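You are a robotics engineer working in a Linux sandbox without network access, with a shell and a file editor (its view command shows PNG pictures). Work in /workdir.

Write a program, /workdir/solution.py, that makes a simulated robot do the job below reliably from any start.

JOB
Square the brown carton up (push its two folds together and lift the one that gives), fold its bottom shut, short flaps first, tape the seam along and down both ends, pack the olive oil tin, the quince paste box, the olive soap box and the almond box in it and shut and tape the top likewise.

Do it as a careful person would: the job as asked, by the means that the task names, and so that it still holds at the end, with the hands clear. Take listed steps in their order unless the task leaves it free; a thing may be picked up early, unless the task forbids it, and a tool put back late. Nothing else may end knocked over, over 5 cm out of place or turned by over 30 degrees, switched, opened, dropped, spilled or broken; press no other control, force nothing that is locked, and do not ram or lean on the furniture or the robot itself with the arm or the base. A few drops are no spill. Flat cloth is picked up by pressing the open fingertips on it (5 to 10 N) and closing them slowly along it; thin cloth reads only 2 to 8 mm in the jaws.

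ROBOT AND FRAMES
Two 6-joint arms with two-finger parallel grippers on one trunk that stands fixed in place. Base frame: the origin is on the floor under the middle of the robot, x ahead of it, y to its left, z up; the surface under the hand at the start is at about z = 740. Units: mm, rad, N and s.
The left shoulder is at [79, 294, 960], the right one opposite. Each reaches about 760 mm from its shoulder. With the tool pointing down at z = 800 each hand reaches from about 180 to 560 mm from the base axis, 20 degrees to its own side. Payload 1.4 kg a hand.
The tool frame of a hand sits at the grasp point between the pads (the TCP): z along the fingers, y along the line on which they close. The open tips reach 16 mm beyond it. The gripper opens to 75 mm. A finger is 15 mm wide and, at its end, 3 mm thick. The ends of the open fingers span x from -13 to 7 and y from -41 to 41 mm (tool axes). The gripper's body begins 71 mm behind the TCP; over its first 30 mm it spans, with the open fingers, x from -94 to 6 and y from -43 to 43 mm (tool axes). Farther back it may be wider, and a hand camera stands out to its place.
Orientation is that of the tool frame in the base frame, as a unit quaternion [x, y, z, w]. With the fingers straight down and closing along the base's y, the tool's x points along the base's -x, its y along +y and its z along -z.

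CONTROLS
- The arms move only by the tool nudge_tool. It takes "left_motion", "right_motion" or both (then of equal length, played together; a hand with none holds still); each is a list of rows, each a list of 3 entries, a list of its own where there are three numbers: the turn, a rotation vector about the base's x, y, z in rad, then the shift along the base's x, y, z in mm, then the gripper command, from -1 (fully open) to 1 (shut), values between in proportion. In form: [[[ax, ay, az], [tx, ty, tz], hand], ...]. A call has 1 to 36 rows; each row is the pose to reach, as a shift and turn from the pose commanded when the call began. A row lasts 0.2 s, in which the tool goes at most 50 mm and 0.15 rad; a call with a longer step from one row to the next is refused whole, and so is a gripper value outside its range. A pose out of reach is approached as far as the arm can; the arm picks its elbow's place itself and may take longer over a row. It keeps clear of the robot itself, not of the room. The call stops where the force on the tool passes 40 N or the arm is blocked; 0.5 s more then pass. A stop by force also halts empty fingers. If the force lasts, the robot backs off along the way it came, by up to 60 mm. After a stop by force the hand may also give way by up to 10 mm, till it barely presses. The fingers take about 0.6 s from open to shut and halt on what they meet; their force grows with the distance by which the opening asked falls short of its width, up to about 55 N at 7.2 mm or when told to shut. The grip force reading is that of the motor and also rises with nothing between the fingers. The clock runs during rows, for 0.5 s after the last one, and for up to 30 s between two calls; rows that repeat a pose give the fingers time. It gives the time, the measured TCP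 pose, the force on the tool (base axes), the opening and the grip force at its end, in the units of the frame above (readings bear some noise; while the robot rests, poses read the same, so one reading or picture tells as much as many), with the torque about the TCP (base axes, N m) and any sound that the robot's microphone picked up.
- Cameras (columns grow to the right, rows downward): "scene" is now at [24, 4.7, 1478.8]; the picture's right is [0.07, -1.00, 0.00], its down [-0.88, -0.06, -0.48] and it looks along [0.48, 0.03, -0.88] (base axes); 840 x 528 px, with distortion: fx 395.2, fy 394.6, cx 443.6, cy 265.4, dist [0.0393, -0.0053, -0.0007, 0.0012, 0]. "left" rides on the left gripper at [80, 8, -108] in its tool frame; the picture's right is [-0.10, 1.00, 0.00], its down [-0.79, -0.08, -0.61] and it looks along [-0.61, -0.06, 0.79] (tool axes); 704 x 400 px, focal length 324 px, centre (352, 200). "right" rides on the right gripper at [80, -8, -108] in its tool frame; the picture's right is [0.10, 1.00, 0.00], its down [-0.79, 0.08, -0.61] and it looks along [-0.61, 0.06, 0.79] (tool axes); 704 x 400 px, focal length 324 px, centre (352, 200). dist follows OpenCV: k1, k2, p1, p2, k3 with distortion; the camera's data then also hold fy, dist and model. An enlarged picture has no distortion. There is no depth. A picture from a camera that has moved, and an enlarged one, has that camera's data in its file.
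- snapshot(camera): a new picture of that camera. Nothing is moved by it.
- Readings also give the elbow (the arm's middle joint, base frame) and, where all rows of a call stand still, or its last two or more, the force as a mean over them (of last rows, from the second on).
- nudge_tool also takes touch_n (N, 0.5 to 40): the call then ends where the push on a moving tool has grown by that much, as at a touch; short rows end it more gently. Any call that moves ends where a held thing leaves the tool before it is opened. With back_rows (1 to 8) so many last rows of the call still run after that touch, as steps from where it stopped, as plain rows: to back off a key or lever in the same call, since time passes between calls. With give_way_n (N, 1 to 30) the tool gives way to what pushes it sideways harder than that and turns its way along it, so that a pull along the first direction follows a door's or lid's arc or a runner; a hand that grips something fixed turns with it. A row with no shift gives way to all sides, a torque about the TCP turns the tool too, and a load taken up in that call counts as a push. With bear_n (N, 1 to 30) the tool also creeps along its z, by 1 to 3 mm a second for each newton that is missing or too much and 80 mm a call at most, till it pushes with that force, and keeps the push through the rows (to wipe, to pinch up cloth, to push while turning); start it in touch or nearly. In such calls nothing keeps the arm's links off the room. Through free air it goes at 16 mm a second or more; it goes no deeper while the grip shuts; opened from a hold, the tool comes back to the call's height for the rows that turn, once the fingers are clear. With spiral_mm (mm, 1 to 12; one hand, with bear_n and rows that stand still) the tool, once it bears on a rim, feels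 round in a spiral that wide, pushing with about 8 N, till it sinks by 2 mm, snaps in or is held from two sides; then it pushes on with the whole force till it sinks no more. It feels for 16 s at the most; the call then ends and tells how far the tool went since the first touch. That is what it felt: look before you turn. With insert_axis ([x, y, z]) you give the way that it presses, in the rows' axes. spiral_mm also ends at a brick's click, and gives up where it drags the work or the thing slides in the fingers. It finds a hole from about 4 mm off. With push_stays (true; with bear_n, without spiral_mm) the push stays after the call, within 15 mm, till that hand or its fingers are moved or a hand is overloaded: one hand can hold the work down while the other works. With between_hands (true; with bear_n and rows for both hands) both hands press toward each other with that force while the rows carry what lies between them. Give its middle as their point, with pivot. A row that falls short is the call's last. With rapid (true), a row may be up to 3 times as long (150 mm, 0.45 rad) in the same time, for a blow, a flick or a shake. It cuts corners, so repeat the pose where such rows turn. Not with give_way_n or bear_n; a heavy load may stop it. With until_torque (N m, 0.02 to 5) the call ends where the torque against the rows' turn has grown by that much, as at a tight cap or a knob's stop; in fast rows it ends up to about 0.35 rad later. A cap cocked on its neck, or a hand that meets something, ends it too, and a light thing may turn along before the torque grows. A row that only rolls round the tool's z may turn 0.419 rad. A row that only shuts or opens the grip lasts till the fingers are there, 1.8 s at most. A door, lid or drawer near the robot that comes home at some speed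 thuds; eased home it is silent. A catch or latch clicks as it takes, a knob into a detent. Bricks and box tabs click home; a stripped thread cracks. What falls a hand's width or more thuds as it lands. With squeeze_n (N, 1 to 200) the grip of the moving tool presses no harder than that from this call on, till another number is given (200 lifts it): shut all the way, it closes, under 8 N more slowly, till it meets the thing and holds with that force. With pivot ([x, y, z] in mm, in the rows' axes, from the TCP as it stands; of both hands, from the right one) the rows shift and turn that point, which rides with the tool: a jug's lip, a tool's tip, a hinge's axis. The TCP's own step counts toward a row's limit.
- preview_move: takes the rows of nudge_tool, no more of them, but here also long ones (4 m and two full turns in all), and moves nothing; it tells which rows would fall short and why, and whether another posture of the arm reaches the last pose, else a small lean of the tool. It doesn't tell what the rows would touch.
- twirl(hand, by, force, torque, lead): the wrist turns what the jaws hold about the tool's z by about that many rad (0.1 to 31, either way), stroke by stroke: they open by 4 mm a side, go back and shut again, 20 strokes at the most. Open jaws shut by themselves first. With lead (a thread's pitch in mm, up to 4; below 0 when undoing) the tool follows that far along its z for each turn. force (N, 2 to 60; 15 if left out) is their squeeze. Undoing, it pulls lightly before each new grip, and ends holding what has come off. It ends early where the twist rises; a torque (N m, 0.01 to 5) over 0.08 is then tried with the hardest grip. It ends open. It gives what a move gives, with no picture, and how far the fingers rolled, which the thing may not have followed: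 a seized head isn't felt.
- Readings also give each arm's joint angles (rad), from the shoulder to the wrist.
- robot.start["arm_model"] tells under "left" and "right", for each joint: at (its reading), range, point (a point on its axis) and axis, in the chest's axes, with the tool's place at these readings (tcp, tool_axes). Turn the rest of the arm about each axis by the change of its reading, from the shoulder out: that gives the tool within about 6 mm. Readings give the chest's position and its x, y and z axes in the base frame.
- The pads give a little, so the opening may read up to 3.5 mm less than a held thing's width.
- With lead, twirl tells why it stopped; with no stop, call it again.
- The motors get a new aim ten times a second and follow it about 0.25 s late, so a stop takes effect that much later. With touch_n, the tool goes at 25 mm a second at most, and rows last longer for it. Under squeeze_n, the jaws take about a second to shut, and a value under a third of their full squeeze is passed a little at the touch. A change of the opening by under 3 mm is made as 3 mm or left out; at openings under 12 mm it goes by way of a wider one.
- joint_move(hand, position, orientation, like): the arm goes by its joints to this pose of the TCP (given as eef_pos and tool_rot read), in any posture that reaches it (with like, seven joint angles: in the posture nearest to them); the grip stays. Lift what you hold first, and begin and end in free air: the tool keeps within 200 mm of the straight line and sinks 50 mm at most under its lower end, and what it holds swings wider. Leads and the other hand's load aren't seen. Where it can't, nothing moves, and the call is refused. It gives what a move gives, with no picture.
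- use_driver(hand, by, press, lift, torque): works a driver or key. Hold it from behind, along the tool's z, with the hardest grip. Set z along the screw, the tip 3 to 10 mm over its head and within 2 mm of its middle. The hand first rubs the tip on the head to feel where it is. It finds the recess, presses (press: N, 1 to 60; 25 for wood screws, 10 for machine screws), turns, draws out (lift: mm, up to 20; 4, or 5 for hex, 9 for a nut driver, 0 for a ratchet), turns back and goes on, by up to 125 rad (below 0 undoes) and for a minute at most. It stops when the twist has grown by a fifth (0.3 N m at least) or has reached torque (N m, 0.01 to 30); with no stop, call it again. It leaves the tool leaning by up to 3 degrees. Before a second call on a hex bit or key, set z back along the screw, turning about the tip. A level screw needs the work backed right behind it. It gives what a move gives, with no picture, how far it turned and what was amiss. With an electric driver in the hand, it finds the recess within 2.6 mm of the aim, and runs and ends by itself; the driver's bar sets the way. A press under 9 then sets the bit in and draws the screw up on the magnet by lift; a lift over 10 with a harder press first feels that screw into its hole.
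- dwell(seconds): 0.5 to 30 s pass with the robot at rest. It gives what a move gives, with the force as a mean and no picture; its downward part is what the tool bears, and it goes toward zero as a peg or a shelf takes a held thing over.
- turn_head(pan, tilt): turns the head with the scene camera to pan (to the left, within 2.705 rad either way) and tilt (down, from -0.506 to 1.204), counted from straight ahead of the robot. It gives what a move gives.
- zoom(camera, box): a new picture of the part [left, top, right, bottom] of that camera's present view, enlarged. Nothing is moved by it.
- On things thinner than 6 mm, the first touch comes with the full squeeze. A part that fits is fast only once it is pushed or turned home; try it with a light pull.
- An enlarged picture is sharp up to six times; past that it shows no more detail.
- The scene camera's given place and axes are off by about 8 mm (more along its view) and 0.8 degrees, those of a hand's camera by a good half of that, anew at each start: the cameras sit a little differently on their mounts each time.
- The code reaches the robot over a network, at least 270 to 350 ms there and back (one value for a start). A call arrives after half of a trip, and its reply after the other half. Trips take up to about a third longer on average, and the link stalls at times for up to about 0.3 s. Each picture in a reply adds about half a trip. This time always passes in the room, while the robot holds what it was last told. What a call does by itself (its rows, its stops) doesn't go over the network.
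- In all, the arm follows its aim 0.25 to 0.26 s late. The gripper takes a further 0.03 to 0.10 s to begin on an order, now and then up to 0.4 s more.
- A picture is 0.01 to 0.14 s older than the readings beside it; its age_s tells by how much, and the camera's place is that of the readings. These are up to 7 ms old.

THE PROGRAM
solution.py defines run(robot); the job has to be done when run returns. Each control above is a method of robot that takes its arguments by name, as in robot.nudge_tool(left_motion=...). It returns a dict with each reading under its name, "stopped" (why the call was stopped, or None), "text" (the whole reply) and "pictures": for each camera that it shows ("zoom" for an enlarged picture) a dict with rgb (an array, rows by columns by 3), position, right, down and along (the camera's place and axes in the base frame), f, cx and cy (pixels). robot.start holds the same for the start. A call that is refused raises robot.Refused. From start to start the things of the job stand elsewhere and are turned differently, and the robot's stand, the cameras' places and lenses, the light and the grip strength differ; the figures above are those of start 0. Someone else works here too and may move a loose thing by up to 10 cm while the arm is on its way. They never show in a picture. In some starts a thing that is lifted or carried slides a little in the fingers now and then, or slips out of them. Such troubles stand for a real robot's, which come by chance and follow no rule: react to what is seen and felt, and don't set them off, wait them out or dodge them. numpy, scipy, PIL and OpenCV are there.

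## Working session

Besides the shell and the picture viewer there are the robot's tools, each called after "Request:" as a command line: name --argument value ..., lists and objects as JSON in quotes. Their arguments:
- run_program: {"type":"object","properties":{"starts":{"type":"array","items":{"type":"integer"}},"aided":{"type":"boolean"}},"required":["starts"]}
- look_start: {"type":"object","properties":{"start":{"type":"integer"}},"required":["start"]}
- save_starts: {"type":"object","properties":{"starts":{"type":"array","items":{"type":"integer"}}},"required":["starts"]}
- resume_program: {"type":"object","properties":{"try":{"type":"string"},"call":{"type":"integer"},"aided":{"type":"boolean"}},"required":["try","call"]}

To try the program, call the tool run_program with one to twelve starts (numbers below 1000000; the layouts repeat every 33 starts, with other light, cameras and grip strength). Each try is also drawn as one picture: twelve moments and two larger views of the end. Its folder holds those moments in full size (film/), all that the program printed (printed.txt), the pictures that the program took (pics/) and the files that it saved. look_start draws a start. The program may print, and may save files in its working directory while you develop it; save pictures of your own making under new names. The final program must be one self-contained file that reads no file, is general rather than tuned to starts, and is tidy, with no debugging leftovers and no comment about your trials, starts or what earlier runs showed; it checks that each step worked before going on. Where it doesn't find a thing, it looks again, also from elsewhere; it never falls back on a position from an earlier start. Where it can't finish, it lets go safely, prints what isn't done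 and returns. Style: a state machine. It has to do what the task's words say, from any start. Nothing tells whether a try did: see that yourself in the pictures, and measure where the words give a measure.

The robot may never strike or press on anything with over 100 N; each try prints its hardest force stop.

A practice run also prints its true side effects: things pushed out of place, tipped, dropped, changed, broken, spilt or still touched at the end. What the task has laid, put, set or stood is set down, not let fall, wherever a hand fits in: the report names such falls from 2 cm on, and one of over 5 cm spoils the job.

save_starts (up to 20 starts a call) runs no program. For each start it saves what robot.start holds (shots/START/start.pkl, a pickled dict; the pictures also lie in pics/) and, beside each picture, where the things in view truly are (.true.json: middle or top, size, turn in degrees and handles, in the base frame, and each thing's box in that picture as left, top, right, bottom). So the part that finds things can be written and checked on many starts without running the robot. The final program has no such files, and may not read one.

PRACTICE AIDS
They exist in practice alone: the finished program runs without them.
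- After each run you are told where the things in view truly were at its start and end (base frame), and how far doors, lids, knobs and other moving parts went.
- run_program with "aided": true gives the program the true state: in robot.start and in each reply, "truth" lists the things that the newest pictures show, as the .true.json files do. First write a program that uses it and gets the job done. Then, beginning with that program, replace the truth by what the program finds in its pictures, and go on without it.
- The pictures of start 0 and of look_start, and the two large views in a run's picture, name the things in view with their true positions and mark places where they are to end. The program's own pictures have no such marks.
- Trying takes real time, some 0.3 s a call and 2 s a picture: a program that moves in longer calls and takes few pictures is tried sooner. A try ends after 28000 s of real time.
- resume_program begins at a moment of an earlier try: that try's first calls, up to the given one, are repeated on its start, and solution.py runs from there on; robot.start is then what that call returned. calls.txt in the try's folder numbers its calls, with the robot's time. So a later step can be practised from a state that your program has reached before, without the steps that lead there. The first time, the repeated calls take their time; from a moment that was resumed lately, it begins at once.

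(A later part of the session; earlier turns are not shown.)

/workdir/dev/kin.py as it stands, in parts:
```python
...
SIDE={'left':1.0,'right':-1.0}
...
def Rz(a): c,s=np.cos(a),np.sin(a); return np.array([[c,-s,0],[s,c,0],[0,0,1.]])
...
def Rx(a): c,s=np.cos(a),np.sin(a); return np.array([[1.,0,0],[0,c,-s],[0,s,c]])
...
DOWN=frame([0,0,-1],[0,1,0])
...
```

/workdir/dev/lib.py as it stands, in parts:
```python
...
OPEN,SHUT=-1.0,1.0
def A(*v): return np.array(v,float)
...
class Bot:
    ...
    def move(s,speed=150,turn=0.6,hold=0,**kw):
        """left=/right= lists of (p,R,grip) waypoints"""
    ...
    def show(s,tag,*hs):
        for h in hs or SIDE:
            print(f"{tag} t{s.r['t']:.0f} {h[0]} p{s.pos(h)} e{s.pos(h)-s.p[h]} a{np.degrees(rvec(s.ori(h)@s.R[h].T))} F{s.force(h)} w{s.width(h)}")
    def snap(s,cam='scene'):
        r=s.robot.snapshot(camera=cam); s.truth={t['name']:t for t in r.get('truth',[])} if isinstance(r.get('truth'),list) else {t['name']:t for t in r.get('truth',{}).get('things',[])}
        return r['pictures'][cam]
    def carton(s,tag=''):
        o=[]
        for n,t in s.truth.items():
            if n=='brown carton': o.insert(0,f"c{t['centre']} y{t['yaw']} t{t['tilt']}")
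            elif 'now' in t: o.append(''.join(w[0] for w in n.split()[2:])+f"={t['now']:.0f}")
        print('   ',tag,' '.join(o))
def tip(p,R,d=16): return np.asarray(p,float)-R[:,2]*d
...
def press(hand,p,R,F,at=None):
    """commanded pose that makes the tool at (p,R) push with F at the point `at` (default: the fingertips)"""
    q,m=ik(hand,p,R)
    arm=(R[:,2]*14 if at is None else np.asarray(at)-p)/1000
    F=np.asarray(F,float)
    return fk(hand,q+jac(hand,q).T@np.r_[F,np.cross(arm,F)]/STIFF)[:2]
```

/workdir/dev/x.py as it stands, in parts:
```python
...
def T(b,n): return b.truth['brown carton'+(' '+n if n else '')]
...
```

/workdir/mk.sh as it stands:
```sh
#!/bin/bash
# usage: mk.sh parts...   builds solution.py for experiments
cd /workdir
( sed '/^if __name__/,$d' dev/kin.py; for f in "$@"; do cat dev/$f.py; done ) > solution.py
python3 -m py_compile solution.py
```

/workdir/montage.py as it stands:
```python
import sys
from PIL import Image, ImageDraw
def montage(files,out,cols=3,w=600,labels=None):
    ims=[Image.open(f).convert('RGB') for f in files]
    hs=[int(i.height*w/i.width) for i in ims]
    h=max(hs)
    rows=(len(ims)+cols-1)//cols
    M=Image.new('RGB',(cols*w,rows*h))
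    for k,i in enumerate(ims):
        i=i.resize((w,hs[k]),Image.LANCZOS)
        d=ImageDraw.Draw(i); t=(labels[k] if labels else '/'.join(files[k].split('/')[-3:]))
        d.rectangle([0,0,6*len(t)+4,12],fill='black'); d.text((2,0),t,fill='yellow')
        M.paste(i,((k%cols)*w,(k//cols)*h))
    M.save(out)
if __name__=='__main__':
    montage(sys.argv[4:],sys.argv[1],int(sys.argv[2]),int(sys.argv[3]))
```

View /workdir/start0/pics/000_scene.png

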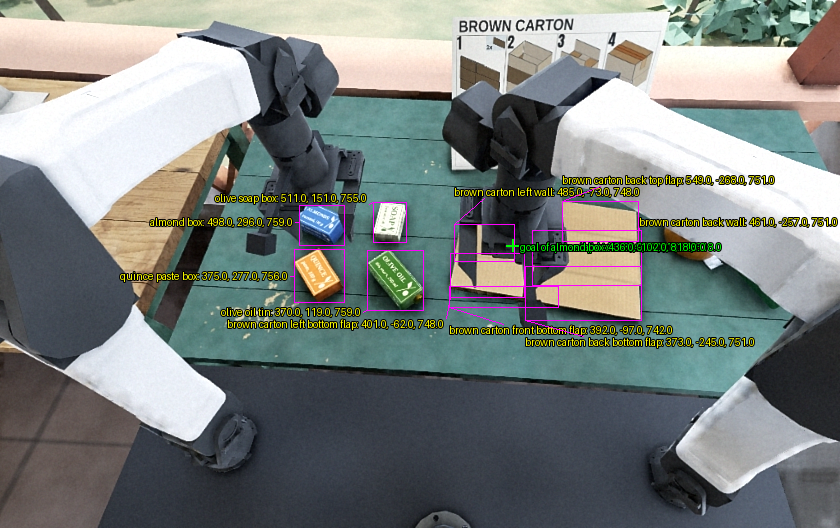

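```bash
cd /workdir; ls pics shots/14 shots/14/pics runs/014_start14 runs/014_start14/pics; cat shots/14/pics/*scene.true.json | head -80; cat runs/012_start14/calls.txt | cut -c1-150; cat runs/012_start14/log.txt | cut -c1-200
```

```text
pics:

runs/014_start14:
calls.txt
film
film.png
log.txt
pics
printed.txt
solution.py

runs/014_start14/pics:
000_left.json
000_left.png
000_right.json
000_right.png
000_scene.json
000_scene.png
001_scene.json
001_scene.png
009_scene.json
009_scene.png
019_scene.json
019_scene.png
023_scene.json
023_scene.png
026_scene.json
026_scene.png
028_scene.json
028_scene.png
030_scene.json
030_scene.png
034_scene.json
034_scene.png
036_scene.json
036_scene.png
038_scene.json
038_scene.png
040_scene.json
040_scene.png
042_scene.json
042_scene.png
044_scene.json
044_scene.png

shots/14:
pics
start.pkl

shots/14/pics:
000_left.json
000_left.png
000_left.true.json
000_right.json
000_right.png
000_right.true.json
000_scene.json
000_scene.png
000_scene.true.json
{"time_s": 0.0, "things": [{"name": "brown carton", "centre": [400.0, -75.0, 742.0], "size": [220.0, 101.0, 4.0], "yaw": -90.0, "tilt": 0, "foot_top_z": [740.0, 743.0]}, {"name": "olive oil tin", "centre": [264.0, 101.0, 759.0], "size": [123.0, 55.0, 38.0], "yaw": 86.0, "tilt": 0, "foot_top_z": [740.0, 778.0], "box": [394, 301, 460, 346]}, {"name": "brown carton inside", "top": [355.0, -75.0, 818.0], "size": [208.0, 138.0], "yaw": -90.0}, {"name": "quince paste box", "centre": [455.0, 331.0, 756.0], "size": [90.0, 56.0, 32.0], "yaw": -35.0, "tilt": 0, "foot_top_z": [740.0, 772.0], "box": [322, 202, 364, 247]}, {"name": "olive soap box", "centre": [545.0, 126.0, 755.0], "size": [80.0, 52.0, 30.0], "yaw": 119.0, "tilt": 0, "foot_top_z": [740.0, 770.0], "box": [429, 192, 464, 225]}, {"name": "almond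 box", "centre": [352.0, 225.0, 759.0], "size": [88.0, 54.0, 38.0], "yaw": -99.0, "tilt": 0, "foot_top_z": [740.0, 778.0], "box": [353, 251, 404, 293]}, {"name": "brown carton front bottom flap", "centre": [311.0, -75.0, 742.0], "handles": [[281.0, -39.0, 742.0]], "moves": "turns", "axis": [0.0, 1.0, 0.0], "pivot": [349.0, -75.0, 742.0], "now": 0.0, "shut_open": [90.0, 0.0], "box": [462, 308, 570, 351]}, {"name": "brown carton left bottom flap", "centre": [315.0, -40.0, 748.0], "handles": [[285.0, -64.0, 749.0]], "moves": "turns", "axis": [0.0, -1.0, 0.03], "pivot": [353.0, -40.0, 748.0], "now": 0.0, "shut_open": [90.0, 0.0], "box": [462, 292, 538, 340]}, {"name": "brown carton left wall", "centre": [400.0, -40.0, 748.0], "moves": "turns", "axis": [-1.0, 0.0, 0.0], "pivot": [400.0, -115.0, 749.0], "now": 2.0, "shut_open": [90.0, 0.0], "box": [467, 253, 544, 305]}, {"name": "brown carton back bottom flap", "centre": [311.0, -225.0, 751.0], "handles": [[281.0, -261.0, 751.0]], "moves": "turns", "axis": [0.0, -1.0, 0.0], "pivot": [349.0, -225.0, 751.0], "now": 0.0, "shut_open": [90.0, 0.0], "box": [537, 307, 654, 367]}, {"name": "brown carton back wall", "centre": [400.0, -225.0, 751.0], "moves": "turns", "axis": [-1.0, 0.0, 0.0], "pivot": [400.0, -335.0, 749.0], "now": 178.0, "shut_open": [90.0, 0.0], "box": [539, 263, 654, 330]}, {"name": "brown carton left top flap", "centre": [485.0, -40.0, 748.0], "handles": [[515.0, -40.0, 748.0]], "moves": "turns", "axis": [0.0, 1.0, -0.03], "pivot": [447.0, -40.0, 748.0], "now": 0.0, "shut_open": [90.0, 0.0], "box": [476, 225, 546, 265]}, {"name": "brown carton front top flap", "centre": [489.0, -75.0, 742.0], "handles": [[519.0, -75.0, 742.0]], "moves": "turns", "axis": [0.0, -1.0, 0.0], "pivot": [451.0, -75.0, 742.0], "now": 0.0,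 "shut_open": [90.0, 0.0], "box": [484, 225, 548, 265]}, {"name": "brown carton back top flap", "centre": [489.0, -225.0, 751.0], "handles": [[519.0, -225.0, 751.0]], "moves": "turns", "axis": [0.0, 1.0, 0.0], "pivot": [451.0, -225.0, 751.0], "now": 0.0, "shut_open": [90.0, 0.0], "box": [546, 244, 650, 283]}, {"name": "green tape gun", "centre": [424.0, -486.0, 769.0], "size": [307.0, 125.0, 58.0], "yaw": 10.0, "tilt": 0, "foot_top_z": [740.0, 798.0], "handles": [[335.0, -519.0, 769.0]], "box": [692, 253, 758, 331]}]}1 0.2 s snapshot
2 3.6 s nudge_tool
3 6.8 s nudge_tool
4 10.1 s nudge_tool
5 12.0 s nudge_tool
6 14.7 s nudge_tool
7 17.1 s nudge_tool
8 17.4 s snapshot
9 19.6 s nudge_tool
10 20.0 s snapshot
11 23.4 s nudge_tool
12 23.7 s snapshot
13 27.1 s nudge_tool
14 27.4 s snapshot
15 32.0 s nudge_tool
16 32.4 s snapshot
17 35.6 s nudge_tool
18 35.9 s snapshot
19 40.4 s nudge_tool
20 40.7 s snapshot
21 44.3 s nudge_tool
22 44.6 s snapshot
23 49.0 s nudge_tool
24 49.4 s snapshot
25 53.2 s nudge_tool
26 53.5 s snapshot
27 64.5 s dwell
28 64.8 s snapshot
  >> ['stopped in row 11 (left hand): the force on the tool changed']
touch t7 l p[399.8  59.1 757. ] e[0. 0. 0.] a[0. 0. 0.] F[ 0.6 -0.1  1. ] w0.0
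  >> ['stopped in row 12 (right hand): the force on the tool change']
touch t10 r p[ 405.2 -349.3  756.1] e[0. 0. 0.] a[0. 0. 0.] F[1.  0.  1.1] w0.0
push t15 l p[397.3  45.9 759. ] e[  5.1  67.1 -39.1] a[13.8  3.6  7. ] F[-3.  23.4  3.3] w0.0
push t15 r p[ 402.2 -325.1  756.5] e[ 12.1 -90.8 -11.9] a[-20.   -3.1   0.4] F[  0.3 -21.6   0.4] w0.0
lift t17 l p[396.3  42.4 759. ] e[  4.1  63.6 -39.1] a[13.8  3.6  6.7] F[-2.8 21.1  2.3] w0.0
lift t17 r p[ 402.2 -322.6  794.2] e[ 10.6 -88.2 -13.1] a[-19.5  -2.5   0.7] F[ -0.7 -18.3   2.6] w0.0
     c[398.0, -72.0, 742.0] y-90.0 t0 lw=16 bw=164 ltf=0 lbf=0 rbf=-0 btf=0 bbf=0 ftf=0 fbf=0
20 t20 l p[396.9  46.2 757. ] e[-0.1 12.2  0.5] a[1.4 1.1 0.8] F[-2.6  4.8  3.7] w0.0
20 t20 r p[ 395.8 -328.8  798.3] e[  0.3 -26.4  -6.9] a[-6.7  0.6  0. ] F[ 4.  -5.  -1.3] w0.0
     c[395.0, -73.0, 744.0] y-91.0 t1 lw=15 bw=165 ltf=0 lbf=0 rbf=-0 btf=0 bbf=0 ftf=0 fbf=0
60 t23 l p[397.5  51.2 754.9] e[ 1.4  3.  10. ] a[-0.5  0.4  0.2] F[-0.6  3.3  4.3] w0.0
60 t23 r p[ 398.2 -272.9  872.4] e[  1.4 -14.2  -6.2] a[-2.7 -0.4  0.2] F[ 1.9 -3.4  0. ] w0.0
    held c[396.0, -72.0, 742.0] y-90.0 t0 lw=57 ltf=0 lbf=0 bw=123 rbf=-0 btf=0 ftf=0 bbf=0 fbf=0
    back c[394.0, -72.0, 742.0] y-91.0 t0 lw=20 bw=160 ltf=0 lbf=0 rbf=-0 btf=0 bbf=0 ftf=0 fbf=0
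90 t32 l p[397.5  51.2 754.8] e[1.4 3.  9.9] a[-0.7  0.4  0.2] F[-0.5  3.3  4.5] w0.0
90 t32 r p[ 394.5 -192.6  908.9] e[-2.4 -0.1 10.5] a[ 2.   0.9 -0.5] F[ 2.6 -2.7  4.9] w0.0
    held c[393.0, -72.0, 743.0] y-90.0 t1 lw=92 rw=92 ltf=0 lbf=2 rtf=0 rbf=-0 bw=88 ftf=0 btf=0 bbf=0
    back c[393.0, -72.0, 742.0] y-90.0 t0 lw=50 ltf=0 bw=130 lbf=2 rbf=-0 ftf=0 btf=0 bbf=0 fbf=0
105 t40 l p[397.5  51.2 754.8] e[1.4 3.  9.9] a[-0.8  0.4  0.2] F[-0.8  3.3  4.7] w0.0
105 t40 r p[ 396.1 -154.9  905.3] e[-0.9  1.4 10.4] a[ 2.8  1.2 -0.2] F[ 2.6 -1.5  3.8] w0.0
    held c[393.0, -72.0, 743.0] y-90.0 t1 lw=106 rw=106 ltf=0 lbf=3 rtf=0 rbf=-0 bw=74 ftf=0 btf=0 bbf=0
    back c[393.0, -72.0, 742.0] y-90.0 t0 lw=66 ltf=0 lbf=1 bw=114 rtf=0 rbf=-0 ftf=0 btf=0 bbf=0 fbf=0
118 t49 l p[397.5  51.2 754.8] e[1.4 3.  9.9] a[-0.8  0.6  0.3] F[-0.6  2.7  3.4] w0.0
118 t49 r p[ 397.3 -126.5  895.2] e[ 0.2 -0.  10.8] a[2.1 0.1 0. ] F[ 0.6 -2.   3.5] w0.0
    held c[393.0, -74.0, 743.0] y-89.0 t1 lw=118 rw=118 ltf=3 lbf=3 rtf=0 rbf=-0 bw=62 btf=0 ftf=0 bbf=0
    back c[393.0, -76.0, 742.0] y-89.0 t0 lw=82 ltf=1 lbf=1 bw=98 rbf=-0 rtf=0 bbf=0 ftf=0 btf=0 fbf=0
    later c[393.0, -76.0, 742.0] y-89.0 t0 lw=82 rw=82 ltf=1 lbf=1 bw=98 rbf=-0 rtf=0 bbf=0 ftf=0 btf=0
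```

```bash
cd /workdir; cat runs/013_start14/log.txt | cut -c1-200; cat runs/012_start14/solution.py | sed -n '/^def run/,$p'; cat runs/013_start14/solution.py | sed -n '/^def run/,$p'; ls runs/00[4-6]*/pics
```

```text
    a c[393.0, -76.0, 742.0] y-89.0 t0 lw=64 ltf=1 lbf=1 bw=116 rbf=-0 rtf=0 bbf=0 ftf=0 btf=0 fbf=0
a t68 l p[397.8  51.2 754.5] e[0. 0. 0.] a[0.  0.1 0.1] F[-0.3  3.2  4.6] w0.0
a t68 r p[ 395.3 -264.   892.7] e[ 0.1 -3.9 -6. ] a[-1.9 -0.2  0.3] F[-3.1  0.3  2.7] w0.0
    b c[393.0, -76.0, 742.0] y-89.0 t0 lw=56 ltf=1 lbf=1 rbf=-0 bw=124 ftf=0 fbf=0 bbf=0 btf=0
b t70 l p[397.7  51.2 754.5] e[-0.1  0.   0. ] a[0.  0.1 0.1] F[-0.2  3.5  4.3] w0.0
b t70 r p[ 395.5 -303.7  871.6] e[  0.3  -3.6 -12.1] a[-2.7 -0.5  0.9] F[-3.1  2.5  0.2] w0.0
    b c[393.0, -76.0, 742.0] y-89.0 t0 lw=56 ltf=1 lbf=1 rbf=-0 ftf=0 fbf=0 bw=124 bbf=0 btf=0
b t73 l p[397.7  51.2 754.5] e[-0.1  0.   0. ] a[0.  0.1 0.1] F[-0.7  3.2  4.2] w0.0
b t73 r p[ 395.7 -345.   856.9] e[  0.5  -4.9 -11.8] a[-2.8 -0.4  0.8] F[-3.2  2.3  0.3] w0.0
    later c[393.0, -76.0, 742.0] y-89.0 t0 lw=56 ltf=1 lbf=1 rbf=-0 ftf=0 fbf=0 bw=124 bbf=0 btf=0
def run(robot):
    b=Bot(robot)
    tl,tr,F=0.7,0.0,22
    b.snap(); c=A(*b.truth['brown carton']['centre']); a=np.radians(b.truth['brown carton']['yaw']); u=A(np.cos(a),np.sin(a),0)
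    Y=Rz(a+np.pi/2)
    RL=Y@Rx(-tl)@DOWN; RR=Y@Rx(tr)@DOWN
    pl=c-u*125; pr=c+u*275; pl[2]=pr[2]=770
    b.move(left=(tip(pl,RL),RL,SHUT),right=(tip(pr,RR),RR,SHUT),hold=1)
    for h in SIDE:
        b.move(**{h:(b.p[h]-[0,0,45],)},speed=20,touch_n=5); b.show('touch',h)
    L0,R0=b.p['left']+u*14,b.p['right']-u*14
    b.move(left=press('left',L0,RL,u*3+[0,0,-3]),right=press('right',R0,RR,-u*3+[0,0,-1]),speed=40,hold=1)
    b.move(left=press('left',L0,RL,u*F+[0,0,-3]),right=press('right',R0,RR,-u*F),speed=60,hold=1); b.show('push')
    b.move(right=press('right',R0+[0,0,35],RR,-u*F+[0,0,2]),speed=30,hold=1); b.show('lift')
    b.snap(); b.carton()
    c=A(*b.truth['brown carton']['centre']); H=c+u*110+[0,0,2]
    def at(deg,F,off=0):
        th=np.radians(deg); tilt=np.interp(deg,[15,50,90],[0,0.6,0.8]); R=Y@Rx(tilt)@DOWN
        e=u*np.cos(th)+Z*np.sin(th); n=u*np.sin(th)-Z*np.cos(th)
        p=H+e*np.interp(deg,[15,50],[150,140])+n*(np.interp(deg,[15,50],[8,5])+off)
        return press('right',tip(p,R),R,-u*F)
    RL2=Y@Rx(-0.95)@DOWN; Lt=L0+RL[:,2]*16
    b.move(left=press('left',L0,RL,u*5+[0,0,-3]),right=at(20,5),speed=60); b.show('20')
    b.snap(); b.carton()
    last=20
    for top in [60,90,105,118]:
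        ds=np.linspace(last,top,6)[1:]
        b.move(left=press('left',tip(Lt,RL2),RL2,u*2+[0,0,-3]),right=[at(d,2) for d in ds],speed=60,hold=2); b.show(str(top))
        b.snap(); b.carton('held')
        last=top-40
        b.move(right=[at(d,0) for d in np.linspace(top,last,5)],speed=60,hold=2)
        b.snap(); b.carton('back')
    robot.dwell(seconds=10); b.snap(); b.carton('later')
def run(robot):
    b=Bot(robot)
    b.move(right=(b.p['right']+[0,-40,-8],),speed=40,hold=2); b.snap(); b.carton('a'); b.show('a')
    b.move(right=(b.p['right']+[0,-40,-15],),speed=40,hold=2); b.snap(); b.carton('b'); b.show('b')
    b.move(right=(b.p['right']+[0,-40,-15],),speed=40,hold=2); b.snap(); b.carton('b'); b.show('b')
    robot.dwell(seconds=20); b.snap(); b.carton('later')
runs/004_start15/pics:
000_left.json
000_left.png
000_right.json
000_right.png
000_scene.json
000_scene.png

runs/005_start15/pics:
000_left.json
000_left.png
000_right.json
000_right.png
000_scene.json
000_scene.png
003_scene.json
003_scene.png
004_zoom.json
004_zoom.png
005_zoom.json
005_zoom.png
006_zoom.json
006_zoom.png

runs/006_start15/pics:
000_left.json
000_left.png
000_right.json
000_right.png
000_scene.json
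000_scene.png
003_right.json
003_right.png
004_zoom.json
004_zoom.png
007_right.json
007_right.png
008_zoom.json
008_zoom.png
010_right.json
010_right.png
011_zoom.json
011_zoom.png
014_right.json
014_right.png
015_zoom.json
015_zoom.png
017_right.json
017_right.png
018_zoom.json
018_zoom.png
```

```bash
cd /workdir; python3 montage.py m.png 2 800 runs/005_start15/pics/004_zoom.png runs/005_start15/pics/005_zoom.png runs/006_start15/pics/004_zoom.png runs/006_start15/pics/011_zoom.png runs/006_start15/pics/015_zoom.png runs/006_start15/pics/018_zoom.png
```

```text
(no output)
```

View /workdir/m.png

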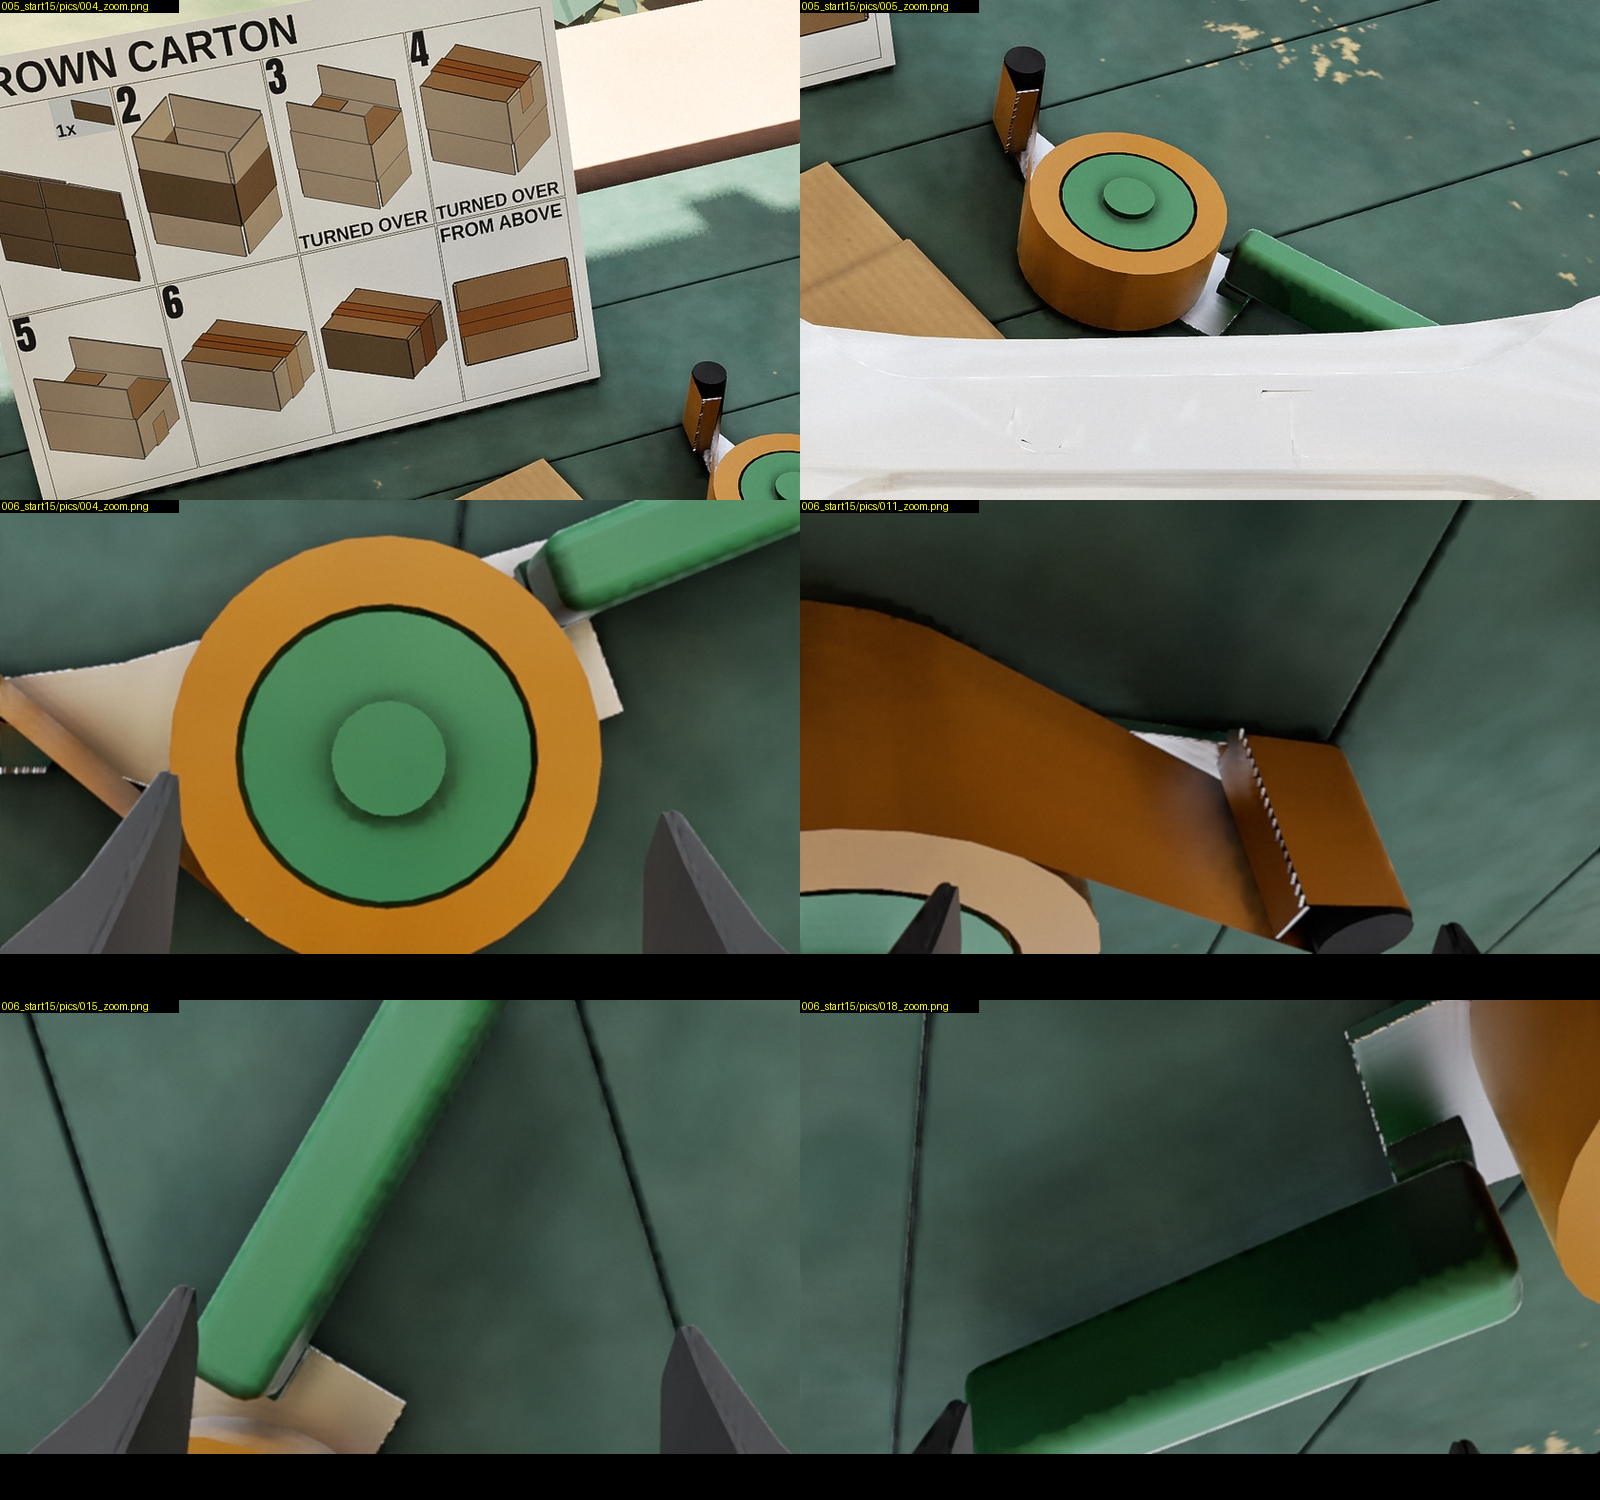

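```bash
cd /workdir; cat > dev/e1.py <<'EOF'
def square(b,overs=(135,145,152)):
    tl,tr,F=0.7,0.0,24
    b.snap(); c=A(*T(b,'')['centre']); a=np.radians(T(b,'')['yaw']); u=A(np.cos(a),np.sin(a),0)
    Yw=Rz(a+np.pi/2)
    RL=Yw@Rx(-tl)@DOWN; RR=Yw@Rx(tr)@DOWN
    pl=c-u*125; pr=c+u*275; pl[2]=pr[2]=770
    b.move(left=[(tip(pl,RL)+Z*50,RL,SHUT),(tip(pl,RL),)],right=[(tip(pr,RR)+Z*50,RR,SHUT),(tip(pr,RR),)],hold=1)
    for h in SIDE:
        b.move(**{h:(b.p[h]-[0,0,45],)},speed=20,touch_n=5); b.show('touch',h)
    L0,R0=b.p['left']+u*14,b.p['right']-u*14
    b.move(left=press('left',L0,RL,u*3+[0,0,-3]),right=press('right',R0,RR,-u*3+[0,0,-1]),speed=40,hold=1)
    b.move(left=press('left',L0,RL,u*F+[0,0,-3]),right=press('right',R0,RR,-u*F),speed=60,hold=1); b.show('push')
    b.move(right=press('right',R0+[0,0,35],RR,-u*F+[0,0,2]),speed=30,hold=1); b.show('lift')
    b.snap(); b.carton()
    c=A(*T(b,'')['centre']); H=c+u*110+[0,0,2]
    def at(deg,k=1,off=0):
        th=np.radians(deg); R=RR
        e=u*np.cos(th)+Z*np.sin(th); t=-u*np.sin(th)+Z*np.cos(th)
        p=H+e*np.interp(deg,[20,100,150],[150,140,135])-t*(np.interp(deg,[20,60,100],[10,10,6])+off)+u*np.interp(deg,[20,90],[4,0])
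        F=-e*np.interp(deg,[20,50,90,115,140],[10,5,2,2,1])+t*1.5
        return press('right',tip(p,R),R,F*k)
    RL2=Yw@Rx(-0.95)@DOWN; Lt=L0+RL[:,2]*16
    b.move(left=press('left',L0,RL,u*10+[0,0,-3]),right=at(22),speed=60); b.snap(); b.carton('22')
    b.move(left=press('left',L0,RL,u*5+[0,0,-3]),right=[at(d) for d in (30,40,50)],speed=60); b.snap(); b.carton('50'); b.show('50')
    b.move(left=press('left',tip(Lt,RL2),RL2,u*2+[0,0,-3]),right=[at(d) for d in (60,70,80,90)],speed=80); b.snap(); b.carton('90'); b.show('90')
    b.move(right=[at(d) for d in (100,115)],speed=80); b.snap(); b.carton('115'); b.show('115')
    b.move(left=[(b.p['left']-u*10+Z*15,),(b.p['left']-u*150+Z*110,)]);b.snap(); b.carton('115')
    last=115
    for over in overs:
        b.move(right=[at(d) for d in np.linspace(last,over,5)],speed=60,hold=2); b.snap(); b.carton('over%d'%over); b.show('over','right')
        b.move(right=[at(d,0) for d in np.linspace(over,70,7)[1:]]+[at(70,0,30)],speed=80,hold=2); b.snap(); b.carton('free')
        last=80
def run(robot):
    b=Bot(robot); b.snap()
    t=b.truth['olive oil tin']; c=A(*t['centre']); R=Rz(np.radians(t['yaw'])-np.pi)@DOWN
    b.move(left=[(c+Z*100,R,OPEN),(c+Z*10,)],hold=1); b.show('tin','left')
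    b.move(left=(None,None,SHUT),hold=4,squeeze_n=20); b.show('tin','left')
    b.move(left=[(c+Z*25,),(c+[0,250,25],),(c+[0,250,8],)],hold=1)
    b.move(left=(None,None,OPEN),hold=3,squeeze_n=200); b.move(left=(b.p['left']+Z*100,))
    square(b)
EOF
./mk.sh head lib x e1
```

```text
(no output)
```

Request:
run_program --starts '[14]' --aided true

```text
start 14: the program ran to its end; ended at 79 s after 36 calls; force stops 0; side effects: none; picture: runs/015_start14/film.png
truly, at the start (base frame, mm): brown carton middle [400.0, -75.0, 742.0], turned -90.0 degrees; olive oil tin middle [264.0, 101.0, 759.0], turned 86.0 degrees; brown carton inside top [355.0, -75.0, 818.0], turned -90.0 degrees; quince paste box middle [455.0, 331.0, 756.0], turned -35.0 degrees; olive soap box middle [545.0, 126.0, 755.0], turned 119.0 degrees; almond box middle [352.0, 225.0, 759.0], turned -99.0 degrees; brown carton front bottom flap middle [311.0, -75.0, 742.0], turned to 0.0 degrees (shut 90.0, open 0.0); brown carton left bottom flap middle [315.0, -40.0, 748.0], turned to 0.0 degrees (shut 90.0, open 0.0); brown carton left wall middle [400.0, -40.0, 748.0], turned to 2.0 degrees (shut 90.0, open 0.0); brown carton back bottom flap middle [311.0, -225.0, 751.0], turned to 0.0 degrees (shut 90.0, open 0.0); brown carton back wall middle [400.0, -225.0, 751.0], turned to 178.0 degrees (shut 90.0, open 0.0); brown carton left top flap middle [485.0, -40.0, 748.0], turned to 0.0 degrees (shut 90.0, open 0.0); brown carton front top flap middle [489.0, -75.0, 742.0], turned to 0.0 degrees (shut 90.0, open 0.0); brown carton back top flap middle [489.0, -225.0, 751.0], turned to 0.0 degrees (shut 90.0, open 0.0); green tape gun middle [424.0, -486.0, 769.0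], turned 10.0 degrees
truly, at the end (base frame, mm): brown carton middle [379.0, 110.0, 742.0], turned -86.0 degrees; olive oil tin middle [262.0, 351.0, 759.0], turned 86.0 degrees; brown carton inside top [335.0, 106.0, 818.0], turned -86.0 degrees; quince paste box middle [455.0, 331.0, 756.0], turned -35.0 degrees; olive soap box middle [546.0, 127.0, 755.0], turned 117.0 degrees; almond box middle [342.0, 262.0, 759.0], turned -86.0 degrees; brown carton left wall middle [376.0, 154.0, 780.0], turned to 27.7 degrees (shut 90.0, open 0.0); brown carton left top flap middle [461.0, 160.0, 780.0], turned to 0.0 degrees (shut 90.0, open 0.0); brown carton left bottom flap middle [292.0, 148.0, 780.0], turned to 0.0 degrees (shut 90.0, open 0.0); brown carton front top flap middle [468.0, 116.0, 742.0], turned to 0.1 degrees (shut 90.0, open 0.0); brown carton front bottom flap middle [291.0, 103.0, 742.0], turned to 0.1 degrees (shut 90.0, open 0.0); brown carton back wall middle [389.0, -23.0, 815.0], turned to 152.3 degrees (shut 90.0, open 0.0); brown carton right wall middle [392.0, -67.0, 777.0], turned to 27.7 degrees (shut 90.0, open 0.0); brown carton back top flap middle [477.0, -17.0, 815.0], turned to 0.0 degrees (shut 90.0, open 0.0); brown carton right bottom flap middle [307.0, -73.0, 777.0], turned to -0.0 degrees (shut 90.0, open 0.0); green tape gun middle [424.0, -486.0, 769.0], turned 10.0 degrees
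truly, parts that move: brown carton front bottom flap turns from 90 (shut) to 0 (open) degrees: 0 at the start, 0 to 0.1 on the way, 0.1 at the end; brown carton left bottom flap turns from 90 (shut) to 0 (open) degrees: 0 at the start, 0 to 0 on the way, 0 at the end; brown carton left wall turns from 90 (shut) to 0 (open) degrees: 2 at the start, 2 to 109.5 on the way, 27.7 at the end; brown carton back bottom flap turns from 90 (shut) to 0 (open) degrees: 0 at the start, 0 to 0 on the way, 0 at the end; brown carton back wall turns from 90 (shut) to 0 (open) degrees: 178 at the start, 70.5 to 178 on the way, 152.3 at the end; brown carton left top flap turns from 90 (shut) to 0 (open) degrees: 0 at the start, 0 to 0 on the way, 0 at the end; brown carton front top flap turns from 90 (shut) to 0 (open) degrees: 0 at the start, 0 to 0.1 on the way, 0.1 at the end; brown carton back top flap turns from 90 (shut) to 0 (open) degrees: 0 at the start, 0 to 0 on the way, 0 at the end
```

```bash
cd /workdir; ./lg 60; ./pm 12 3 520
```

```text
/workdir/runs/015_start14
tin t5 l p[264.8  98.9 772.8] e[ 0.8 -2.1  3.8] a[-0.6 -0.4  0.5] F[0.6 1.1 1.8] w75.0
tin t8 l p[263.2 100.  771.7] e[-0.8 -1.   2.7] a[-0.5 -0.1  0.2] F[-0.   0.5  1.2] w55.3
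  >> ['stopped in row 10 (left hand): the force on the tool changed']
touch t24 l p[401.8  62.5 757. ] e[0. 0. 0.] a[0. 0. 0.] F[0.9 0.1 0.5] w0.0
  >> ['stopped in row 12 (right hand): the force on the tool change']
touch t27 r p[ 406.4 -350.8  755.8] e[0. 0. 0.] a[0. 0. 0.] F[-0.3 -0.3  1. ] w0.0
push t32 l p[398.3  43.2 759.4] e[  6.1  66.8 -43.4] a[15.1  3.2  7.4] F[-4.  23.1  2.8] w0.0
push t32 r p[ 405.8 -326.8  759.1] e[  16.8 -100.   -11.5] a[-22.3  -4.1   0.8] F[ -1.3 -21.4  -0.4] w0.0
lift t34 l p[397.9  42.8 759.3] e[  5.7  66.4 -43.5] a[15.1  3.2  7.4] F[-3.3 22.3  2.5] w0.0
lift t34 r p[ 403.  -321.3  795.8] e[ 12.3 -94.4 -13.7] a[-21.   -3.8   0.4] F[  1.2 -20.5   1.7] w0.0
     c[398.0, -72.0, 742.0] y-90.0 t0 lw=17 bw=163 ltf=0 lbf=0 rbf=-0 btf=0 bbf=0 ftf=0 fbf=0
    22 c[396.0, -73.0, 742.0] y-91.0 t0 lw=19 bw=161 ltf=0 lbf=0 rbf=-0 btf=0 ftf=0 bbf=0 fbf=0
    50 c[395.0, -73.0, 742.0] y-91.0 t0 lw=45 ltf=0 bw=135 lbf=0 rbf=-0 btf=0 ftf=0 bbf=0 fbf=0
50 t39 l p[400.6  46.5 757.3] e[1.7 9.1 0.9] a[1.2 0.3 0.8] F[-1.3  4.9  2.7] w0.0
50 t39 r p[ 397.6 -290.3  857.4] e[ -0.2 -24.4  -3.4] a[-5.2 -0.  -0.4] F[ 0.6 -5.2  0.5] w0.0
    90 c[393.0, -72.0, 743.0] y-90.0 t0 lw=84 rw=84 ltf=0 bw=96 lbf=0 rbf=-0 btf=0 ftf=0 bbf=0 fbf=0
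90 t42 l p[400.9  51.2 754.9] e[ 2.9 -0.3 10. ] a[-0.4  0.1 -0.1] F[-0.3  2.6  3.3] w0.0
90 t42 r p[ 398.1 -199.3  902.2] e[ -1.  -17.4   4.8] a[-3.  -0.4  0. ] F[-4.1 -3.5  0.3] w0.0
    115 c[393.0, -73.0, 743.0] y-90.0 t1 lw=110 rw=110 ltf=0 lbf=0 rbf=-0 bw=70 btf=0 ftf=0 bbf=0 fbf=0
115 t45 l p[400.9  51.2 754.9] e[ 2.9 -0.3 10. ] a[-0.5  0.1 -0.1] F[-0.4  1.5  3.8] w0.0
115 t45 r p[ 396.6 -138.4  885.3] e[ -1.9 -11.4   2.8] a[-1.4 -0.2  0.1] F[-4.5 -3.6  0.3] w0.0
    115 c[385.0, 27.0, 742.0] y-87.0 t0 rw=70 lw=70 ltf=0 bw=110 rbf=-0 lbf=0 btf=0 bbf=0 ftf=0 fbf=0
    over135 c[382.0, 69.0, 742.0] y-87.0 t0 lw=72 ltf=0 rbf=-0 lbf=0 bw=108 btf=0 bbf=0 ftf=0 fbf=0
over t50 r p[396.2 -97.5 861.9] e[-1.8 -8.1  5.8] a[-1.  -0.2  0.2] F[-2.4 -3.1  1.9] w0.0
    free c[382.0, 70.0, 742.0] y-87.0 t0 lw=49 ltf=0 lbf=0 ftf=0 fbf=0 rbf=-0 rtf=-0 bw=131 btf=0
    over145 c[380.0, 105.0, 742.0] y-86.0 t0 bw=149 lw=31 ltf=0 btf=0 rbf=-0 bbf=0 lbf=0 ftf=0 fbf=0
over t61 r p[396.9 -82.5 841.4] e[-0.8 -7.3  3.4] a[-0.8  0.   0.1] F[-3.6 -2.7  0.5] w0.0
    free c[380.0, 105.0, 742.0] y-86.0 t0 lw=31 ltf=0 lbf=0 ftf=0 fbf=0 bw=149 btf=0 rbf=-0 bbf=0
    over152 c[379.0, 110.0, 742.0] y-86.0 t0 bw=155 lw=25 btf=0 ltf=0 rbf=-0 bbf=0 lbf=0 ftf=0 fbf=0
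over t72 r p[395.6 -73.8 827.5] e[-1.7 -6.   3.6] a[-0.4  0.3  0.1] F[-2.8 -3.1  0.9] w0.0
    free c[379.0, 110.0, 742.0] y-86.0 t0 lw=28 ltf=0 lbf=0 ftf=0 fbf=0 bw=152 btf=0 rbf=-0 bbf=0
```

```bash
cd /workdir; python3 - <<'EOF'
s=open('dev/e1.py').read()
i=s.index("    def at(deg"); j=s.index("def run")
s=s[:i]+'''    def at(deg,k=1,off=0):
        th=np.radians(deg); R=Yw@Rx(-np.interp(deg,[60,120],[0,0.65]))@DOWN
        e=u*np.cos(th)+Z*np.sin(th); t=-u*np.sin(th)+Z*np.cos(th)
        p=H+e*152+R[:,2]*np.interp(deg,[20,90],[10,14])-R[:,1]*(8+off)
        F=-e*np.interp(deg,[20,50,90,115,140],[10,5,3,5,3])+t*np.interp(deg,[90,115],[1.5,2.5])
        return press('right',tip(p,R),R,F*k)
    RL2=Yw@Rx(-1.1)@DOWN; Lt=L0+RL[:,2]*16
    b.move(left=press('left',L0,RL,u*10+[0,0,-3]),right=at(22),speed=60)
    b.move(left=press('left',L0,RL,u*5+[0,0,-3]),right=[at(d) for d in (30,40,50)],speed=60); b.snap(); b.carton('50'); b.show('50')
    b.move(left=press('left',tip(Lt,RL2),RL2,u*2+[0,0,-3]),right=[at(d) for d in (60,70,80,90)],speed=80); b.snap(); b.carton('90'); b.show('90')
    b.move(right=[at(d) for d in (100,110,122)],speed=80); b.snap(); b.carton('122'); b.show('122')
    b.move(left=[(b.p['left']-u*20+Z*15,),(b.p['left']-u*170+Z*80,)]);b.snap(); b.carton('122')
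    b.move(right=[at(d) for d in np.linspace(122,overs[0],5)],speed=60,hold=2); b.snap(); b.carton('over'); b.show('over','right')
    b.move(right=[at(d,0) for d in np.linspace(overs[0],70,7)[1:]]+[at(70,0,30)],speed=80,hold=2); b.snap(); b.carton('free')
'''+s[j:]
s=s.replace("overs=(135,145,152)","overs=(150,)")
open('dev/e1.py','w').write(s)
EOF
./mk.sh head lib x e1
```

```text
(no output)
```

Request:
run_program --starts '[14]' --aided true

```text
start 14: the program crashed; ended at 48 s after 23 calls; force stops 0; side effects: produce carton right is still touched; picture: runs/016_start14/film.png
truly, at the start (base frame, mm): brown carton middle [400.0, -75.0, 742.0], turned -90.0 degrees; olive oil tin middle [264.0, 101.0, 759.0], turned 86.0 degrees; brown carton inside top [355.0, -75.0, 818.0], turned -90.0 degrees; quince paste box middle [455.0, 331.0, 756.0], turned -35.0 degrees; olive soap box middle [545.0, 126.0, 755.0], turned 119.0 degrees; almond box middle [352.0, 225.0, 759.0], turned -99.0 degrees; brown carton front bottom flap middle [311.0, -75.0, 742.0], turned to 0.0 degrees (shut 90.0, open 0.0); brown carton left bottom flap middle [315.0, -40.0, 748.0], turned to 0.0 degrees (shut 90.0, open 0.0); brown carton left wall middle [400.0, -40.0, 748.0], turned to 2.0 degrees (shut 90.0, open 0.0); brown carton back bottom flap middle [311.0, -225.0, 751.0], turned to 0.0 degrees (shut 90.0, open 0.0); brown carton back wall middle [400.0, -225.0, 751.0], turned to 178.0 degrees (shut 90.0, open 0.0); brown carton left top flap middle [485.0, -40.0, 748.0], turned to 0.0 degrees (shut 90.0, open 0.0); brown carton front top flap middle [489.0, -75.0, 742.0], turned to 0.0 degrees (shut 90.0, open 0.0); brown carton back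 top flap middle [489.0, -225.0, 751.0], turned to 0.0 degrees (shut 90.0, open 0.0); green tape gun middle [424.0, -486.0, 769.0], turned 10.0 degrees
truly, at the end (base frame, mm): brown carton middle [396.0, -72.0, 742.0], turned -88.0 degrees; olive oil tin middle [262.0, 351.0, 759.0], turned 86.0 degrees; brown carton inside top [351.0, -74.0, 818.0], turned -88.0 degrees; quince paste box middle [455.0, 331.0, 756.0], turned -35.0 degrees; olive soap box middle [545.0, 126.0, 755.0], turned 119.0 degrees; almond box middle [352.0, 225.0, 759.0], turned -99.0 degrees; brown carton right wall middle [399.0, -149.0, 811.0], turned to 117.2 degrees (shut 90.0, open 0.0); brown carton right top flap middle [484.0, -145.0, 811.0], turned to -0.0 degrees (shut 90.0, open 0.0); brown carton right bottom flap middle [314.0, -152.0, 811.0], turned to -0.0 degrees (shut 90.0, open 0.0); brown carton back wall middle [393.0, -3.0, 879.0], turned to 62.8 degrees (shut 90.0, open 0.0); brown carton back top flap middle [482.0, 1.0, 879.0], turned to 0.0 degrees (shut 90.0, open 0.0); brown carton left wall middle [390.0, 74.0, 810.0], turned to 117.2 degrees (shut 90.0, open 0.0); brown carton back bottom flap middle [304.0, -7.0, 879.0], turned to -0.0 degrees (shut 90.0, open 0.0); brown carton left top flap middle [475.0, 78.0, 810.0], turned to 0.0 degrees (shut 90.0, open 0.0); brown carton front top flap middle [485.0, -68.0, 742.0], turned to 0.3 degrees (shut 90.0, open 0.0); brown carton left bottom flap middle [305.0, 71.0, 810.0], turned to 0.0 degrees (shut 90.0, open 0.0)
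truly, parts that move: brown carton front bottom flap turns from 90 (shut) to 0 (open) degrees: 0 at the start, 0 to 0 on the way, 0 at the end; brown carton left bottom flap turns from 90 (shut) to 0 (open) degrees: 0 at the start, 0 to 0 on the way, 0 at the end; brown carton left wall turns from 90 (shut) to 0 (open) degrees: 2 at the start, 2 to 117.9 on the way, 117.2 at the end; brown carton back bottom flap turns from 90 (shut) to 0 (open) degrees: 0 at the start, 0 to 0 on the way, -0 at the end; brown carton back wall turns from 90 (shut) to 0 (open) degrees: 178 at the start, 62.1 to 178 on the way, 62.8 at the end; brown carton left top flap turns from 90 (shut) to 0 (open) degrees: 0 at the start, 0 to 0 on the way, 0 at the end; brown carton front top flap turns from 90 (shut) to 0 (open) degrees: 0 at the start, 0 to 0.3 on the way, 0.3 at the end; brown carton back top flap turns from 90 (shut) to 0 (open) degrees: 0 at the start, 0 to 0 on the way, 0 at the end
Traceback (most recent call last):
  File "solution.py", line 260, in run
    square(b)
    ~~~~~~^^^
  File "solution.py", line 251, in square
    b.move(right=[at(d) for d in np.linspace(122,overs[0],5)],speed=60,hold=2); b.snap(); b.carton('over'); b.show('over','right')
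                  ~~^^^
  File "solution.py", line 244, in at
    return press('right',tip(p,R),R,F*k)
  File "solution.py", line 172, in press
    return fk(hand,q+jac(hand,q).T@np.r_[F,np.cross(arm,F)]/STIFF)[:2]
                     ~~~^^^^^^^^
  File "solution.py", line 156, in jac
    p,R,_=fk(hand,q); J=np.zeros((6,6))
          ~~^^^^^^^^
  File "solution.py", line 12, in fk
    A=Rz(sg*q[0]); S=np.array([60,300*SIDE[hand],960.])+A@[20,0,0]
            ~^^^
TypeError: 'NoneType' object is not subscriptable
```

```bash
cd /workdir; ./lg 17; ./pm 6 3 520
```

```text
/workdir/runs/016_start14
push t32 l p[398.4  44.9 759.4] e[  5.3  68.8 -43.3] a[15.3  3.3  7.4] F[-3.3 23.4  3.1] w0.0
push t32 r p[ 405.4 -325.   758.8] e[ 16.4 -98.9 -11.8] a[-22.   -4.1   0.7] F[ -1.5 -21.3  -0.3] w0.0
lift t34 l p[397.2  43.3 759.3] e[  4.1  67.2 -43.4] a[15.3  3.3  7.3] F[-3.  22.2  2.3] w0.0
lift t34 r p[ 403.  -321.   794.7] e[ 12.4 -94.8 -14.8] a[-21.   -3.8   0.5] F[ -0.2 -21.2   2.2] w0.0
     c[397.0, -71.0, 742.0] y-90.0 t0 lw=17 bw=163 ltf=0 lbf=0 rbf=-0 btf=0 ftf=0 bbf=0 fbf=0
    50 c[393.0, -72.0, 742.0] y-91.0 t0 lw=44 ltf=0 bw=136 lbf=0 rbf=-0 btf=0 ftf=0 bbf=0 fbf=0
50 t39 l p[398.5  47.5 757.2] e[-1.5 10.3  0.8] a[1.6 0.9 0.8] F[-1.9  6.3  2.5] w0.0
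50 t39 r p[ 395.7 -290.3  856.4] e[ -1.1 -23.6  -3.5] a[-5.   0.4 -0.2] F[-0.4 -5.5 -0.4] w0.0
    90 c[390.0, -71.0, 742.0] y-90.0 t0 lw=84 ltf=0 bw=96 lbf=0 rbf=-0 btf=0 ftf=0 bbf=0 fbf=0
90 t42 l p[400.4  54.4 752.6] e[ 1.  2. 11.] a[-1.5  0.3 -0.3] F[-1.7  2.5  4.4] w0.0
90 t42 r p[ 395.6 -193.6  899.9] e[ -4.2 -16.    7.9] a[-2.3  0.7  0.3] F[-5.6 -5.   1.2] w0.0
!! reach right -0.21 [401.8 -96.9 860.3]
  >> ['right hand out of reach, approached as far as the arm can: r']
    122 c[396.0, -72.0, 743.0] y-88.0 t1 lw=118 rw=118 ltf=0 rtf=-0 lbf=0 rbf=-0 bw=62 btf=0 ftf=0 bbf=-0
122 t45 l p[400.4  54.4 752.6] e[ 1.  2. 11.] a[-1.5  0.5 -0.2] F[-0.5  3.   3.7] w0.0
122 t45 r p[ 406.1 -119.8  873.4] e[  4.3 -22.9  13.1] a[ 6.1 -1.7  0.9] F[-3.2 -4.8 -0.4] w0.0
    122 c[396.0, -72.0, 742.0] y-88.0 t0 rw=117 rtf=-0 rbf=-0 bw=63 btf=0 lw=117 bbf=-0 ltf=0 ftf=0 lbf=0
```

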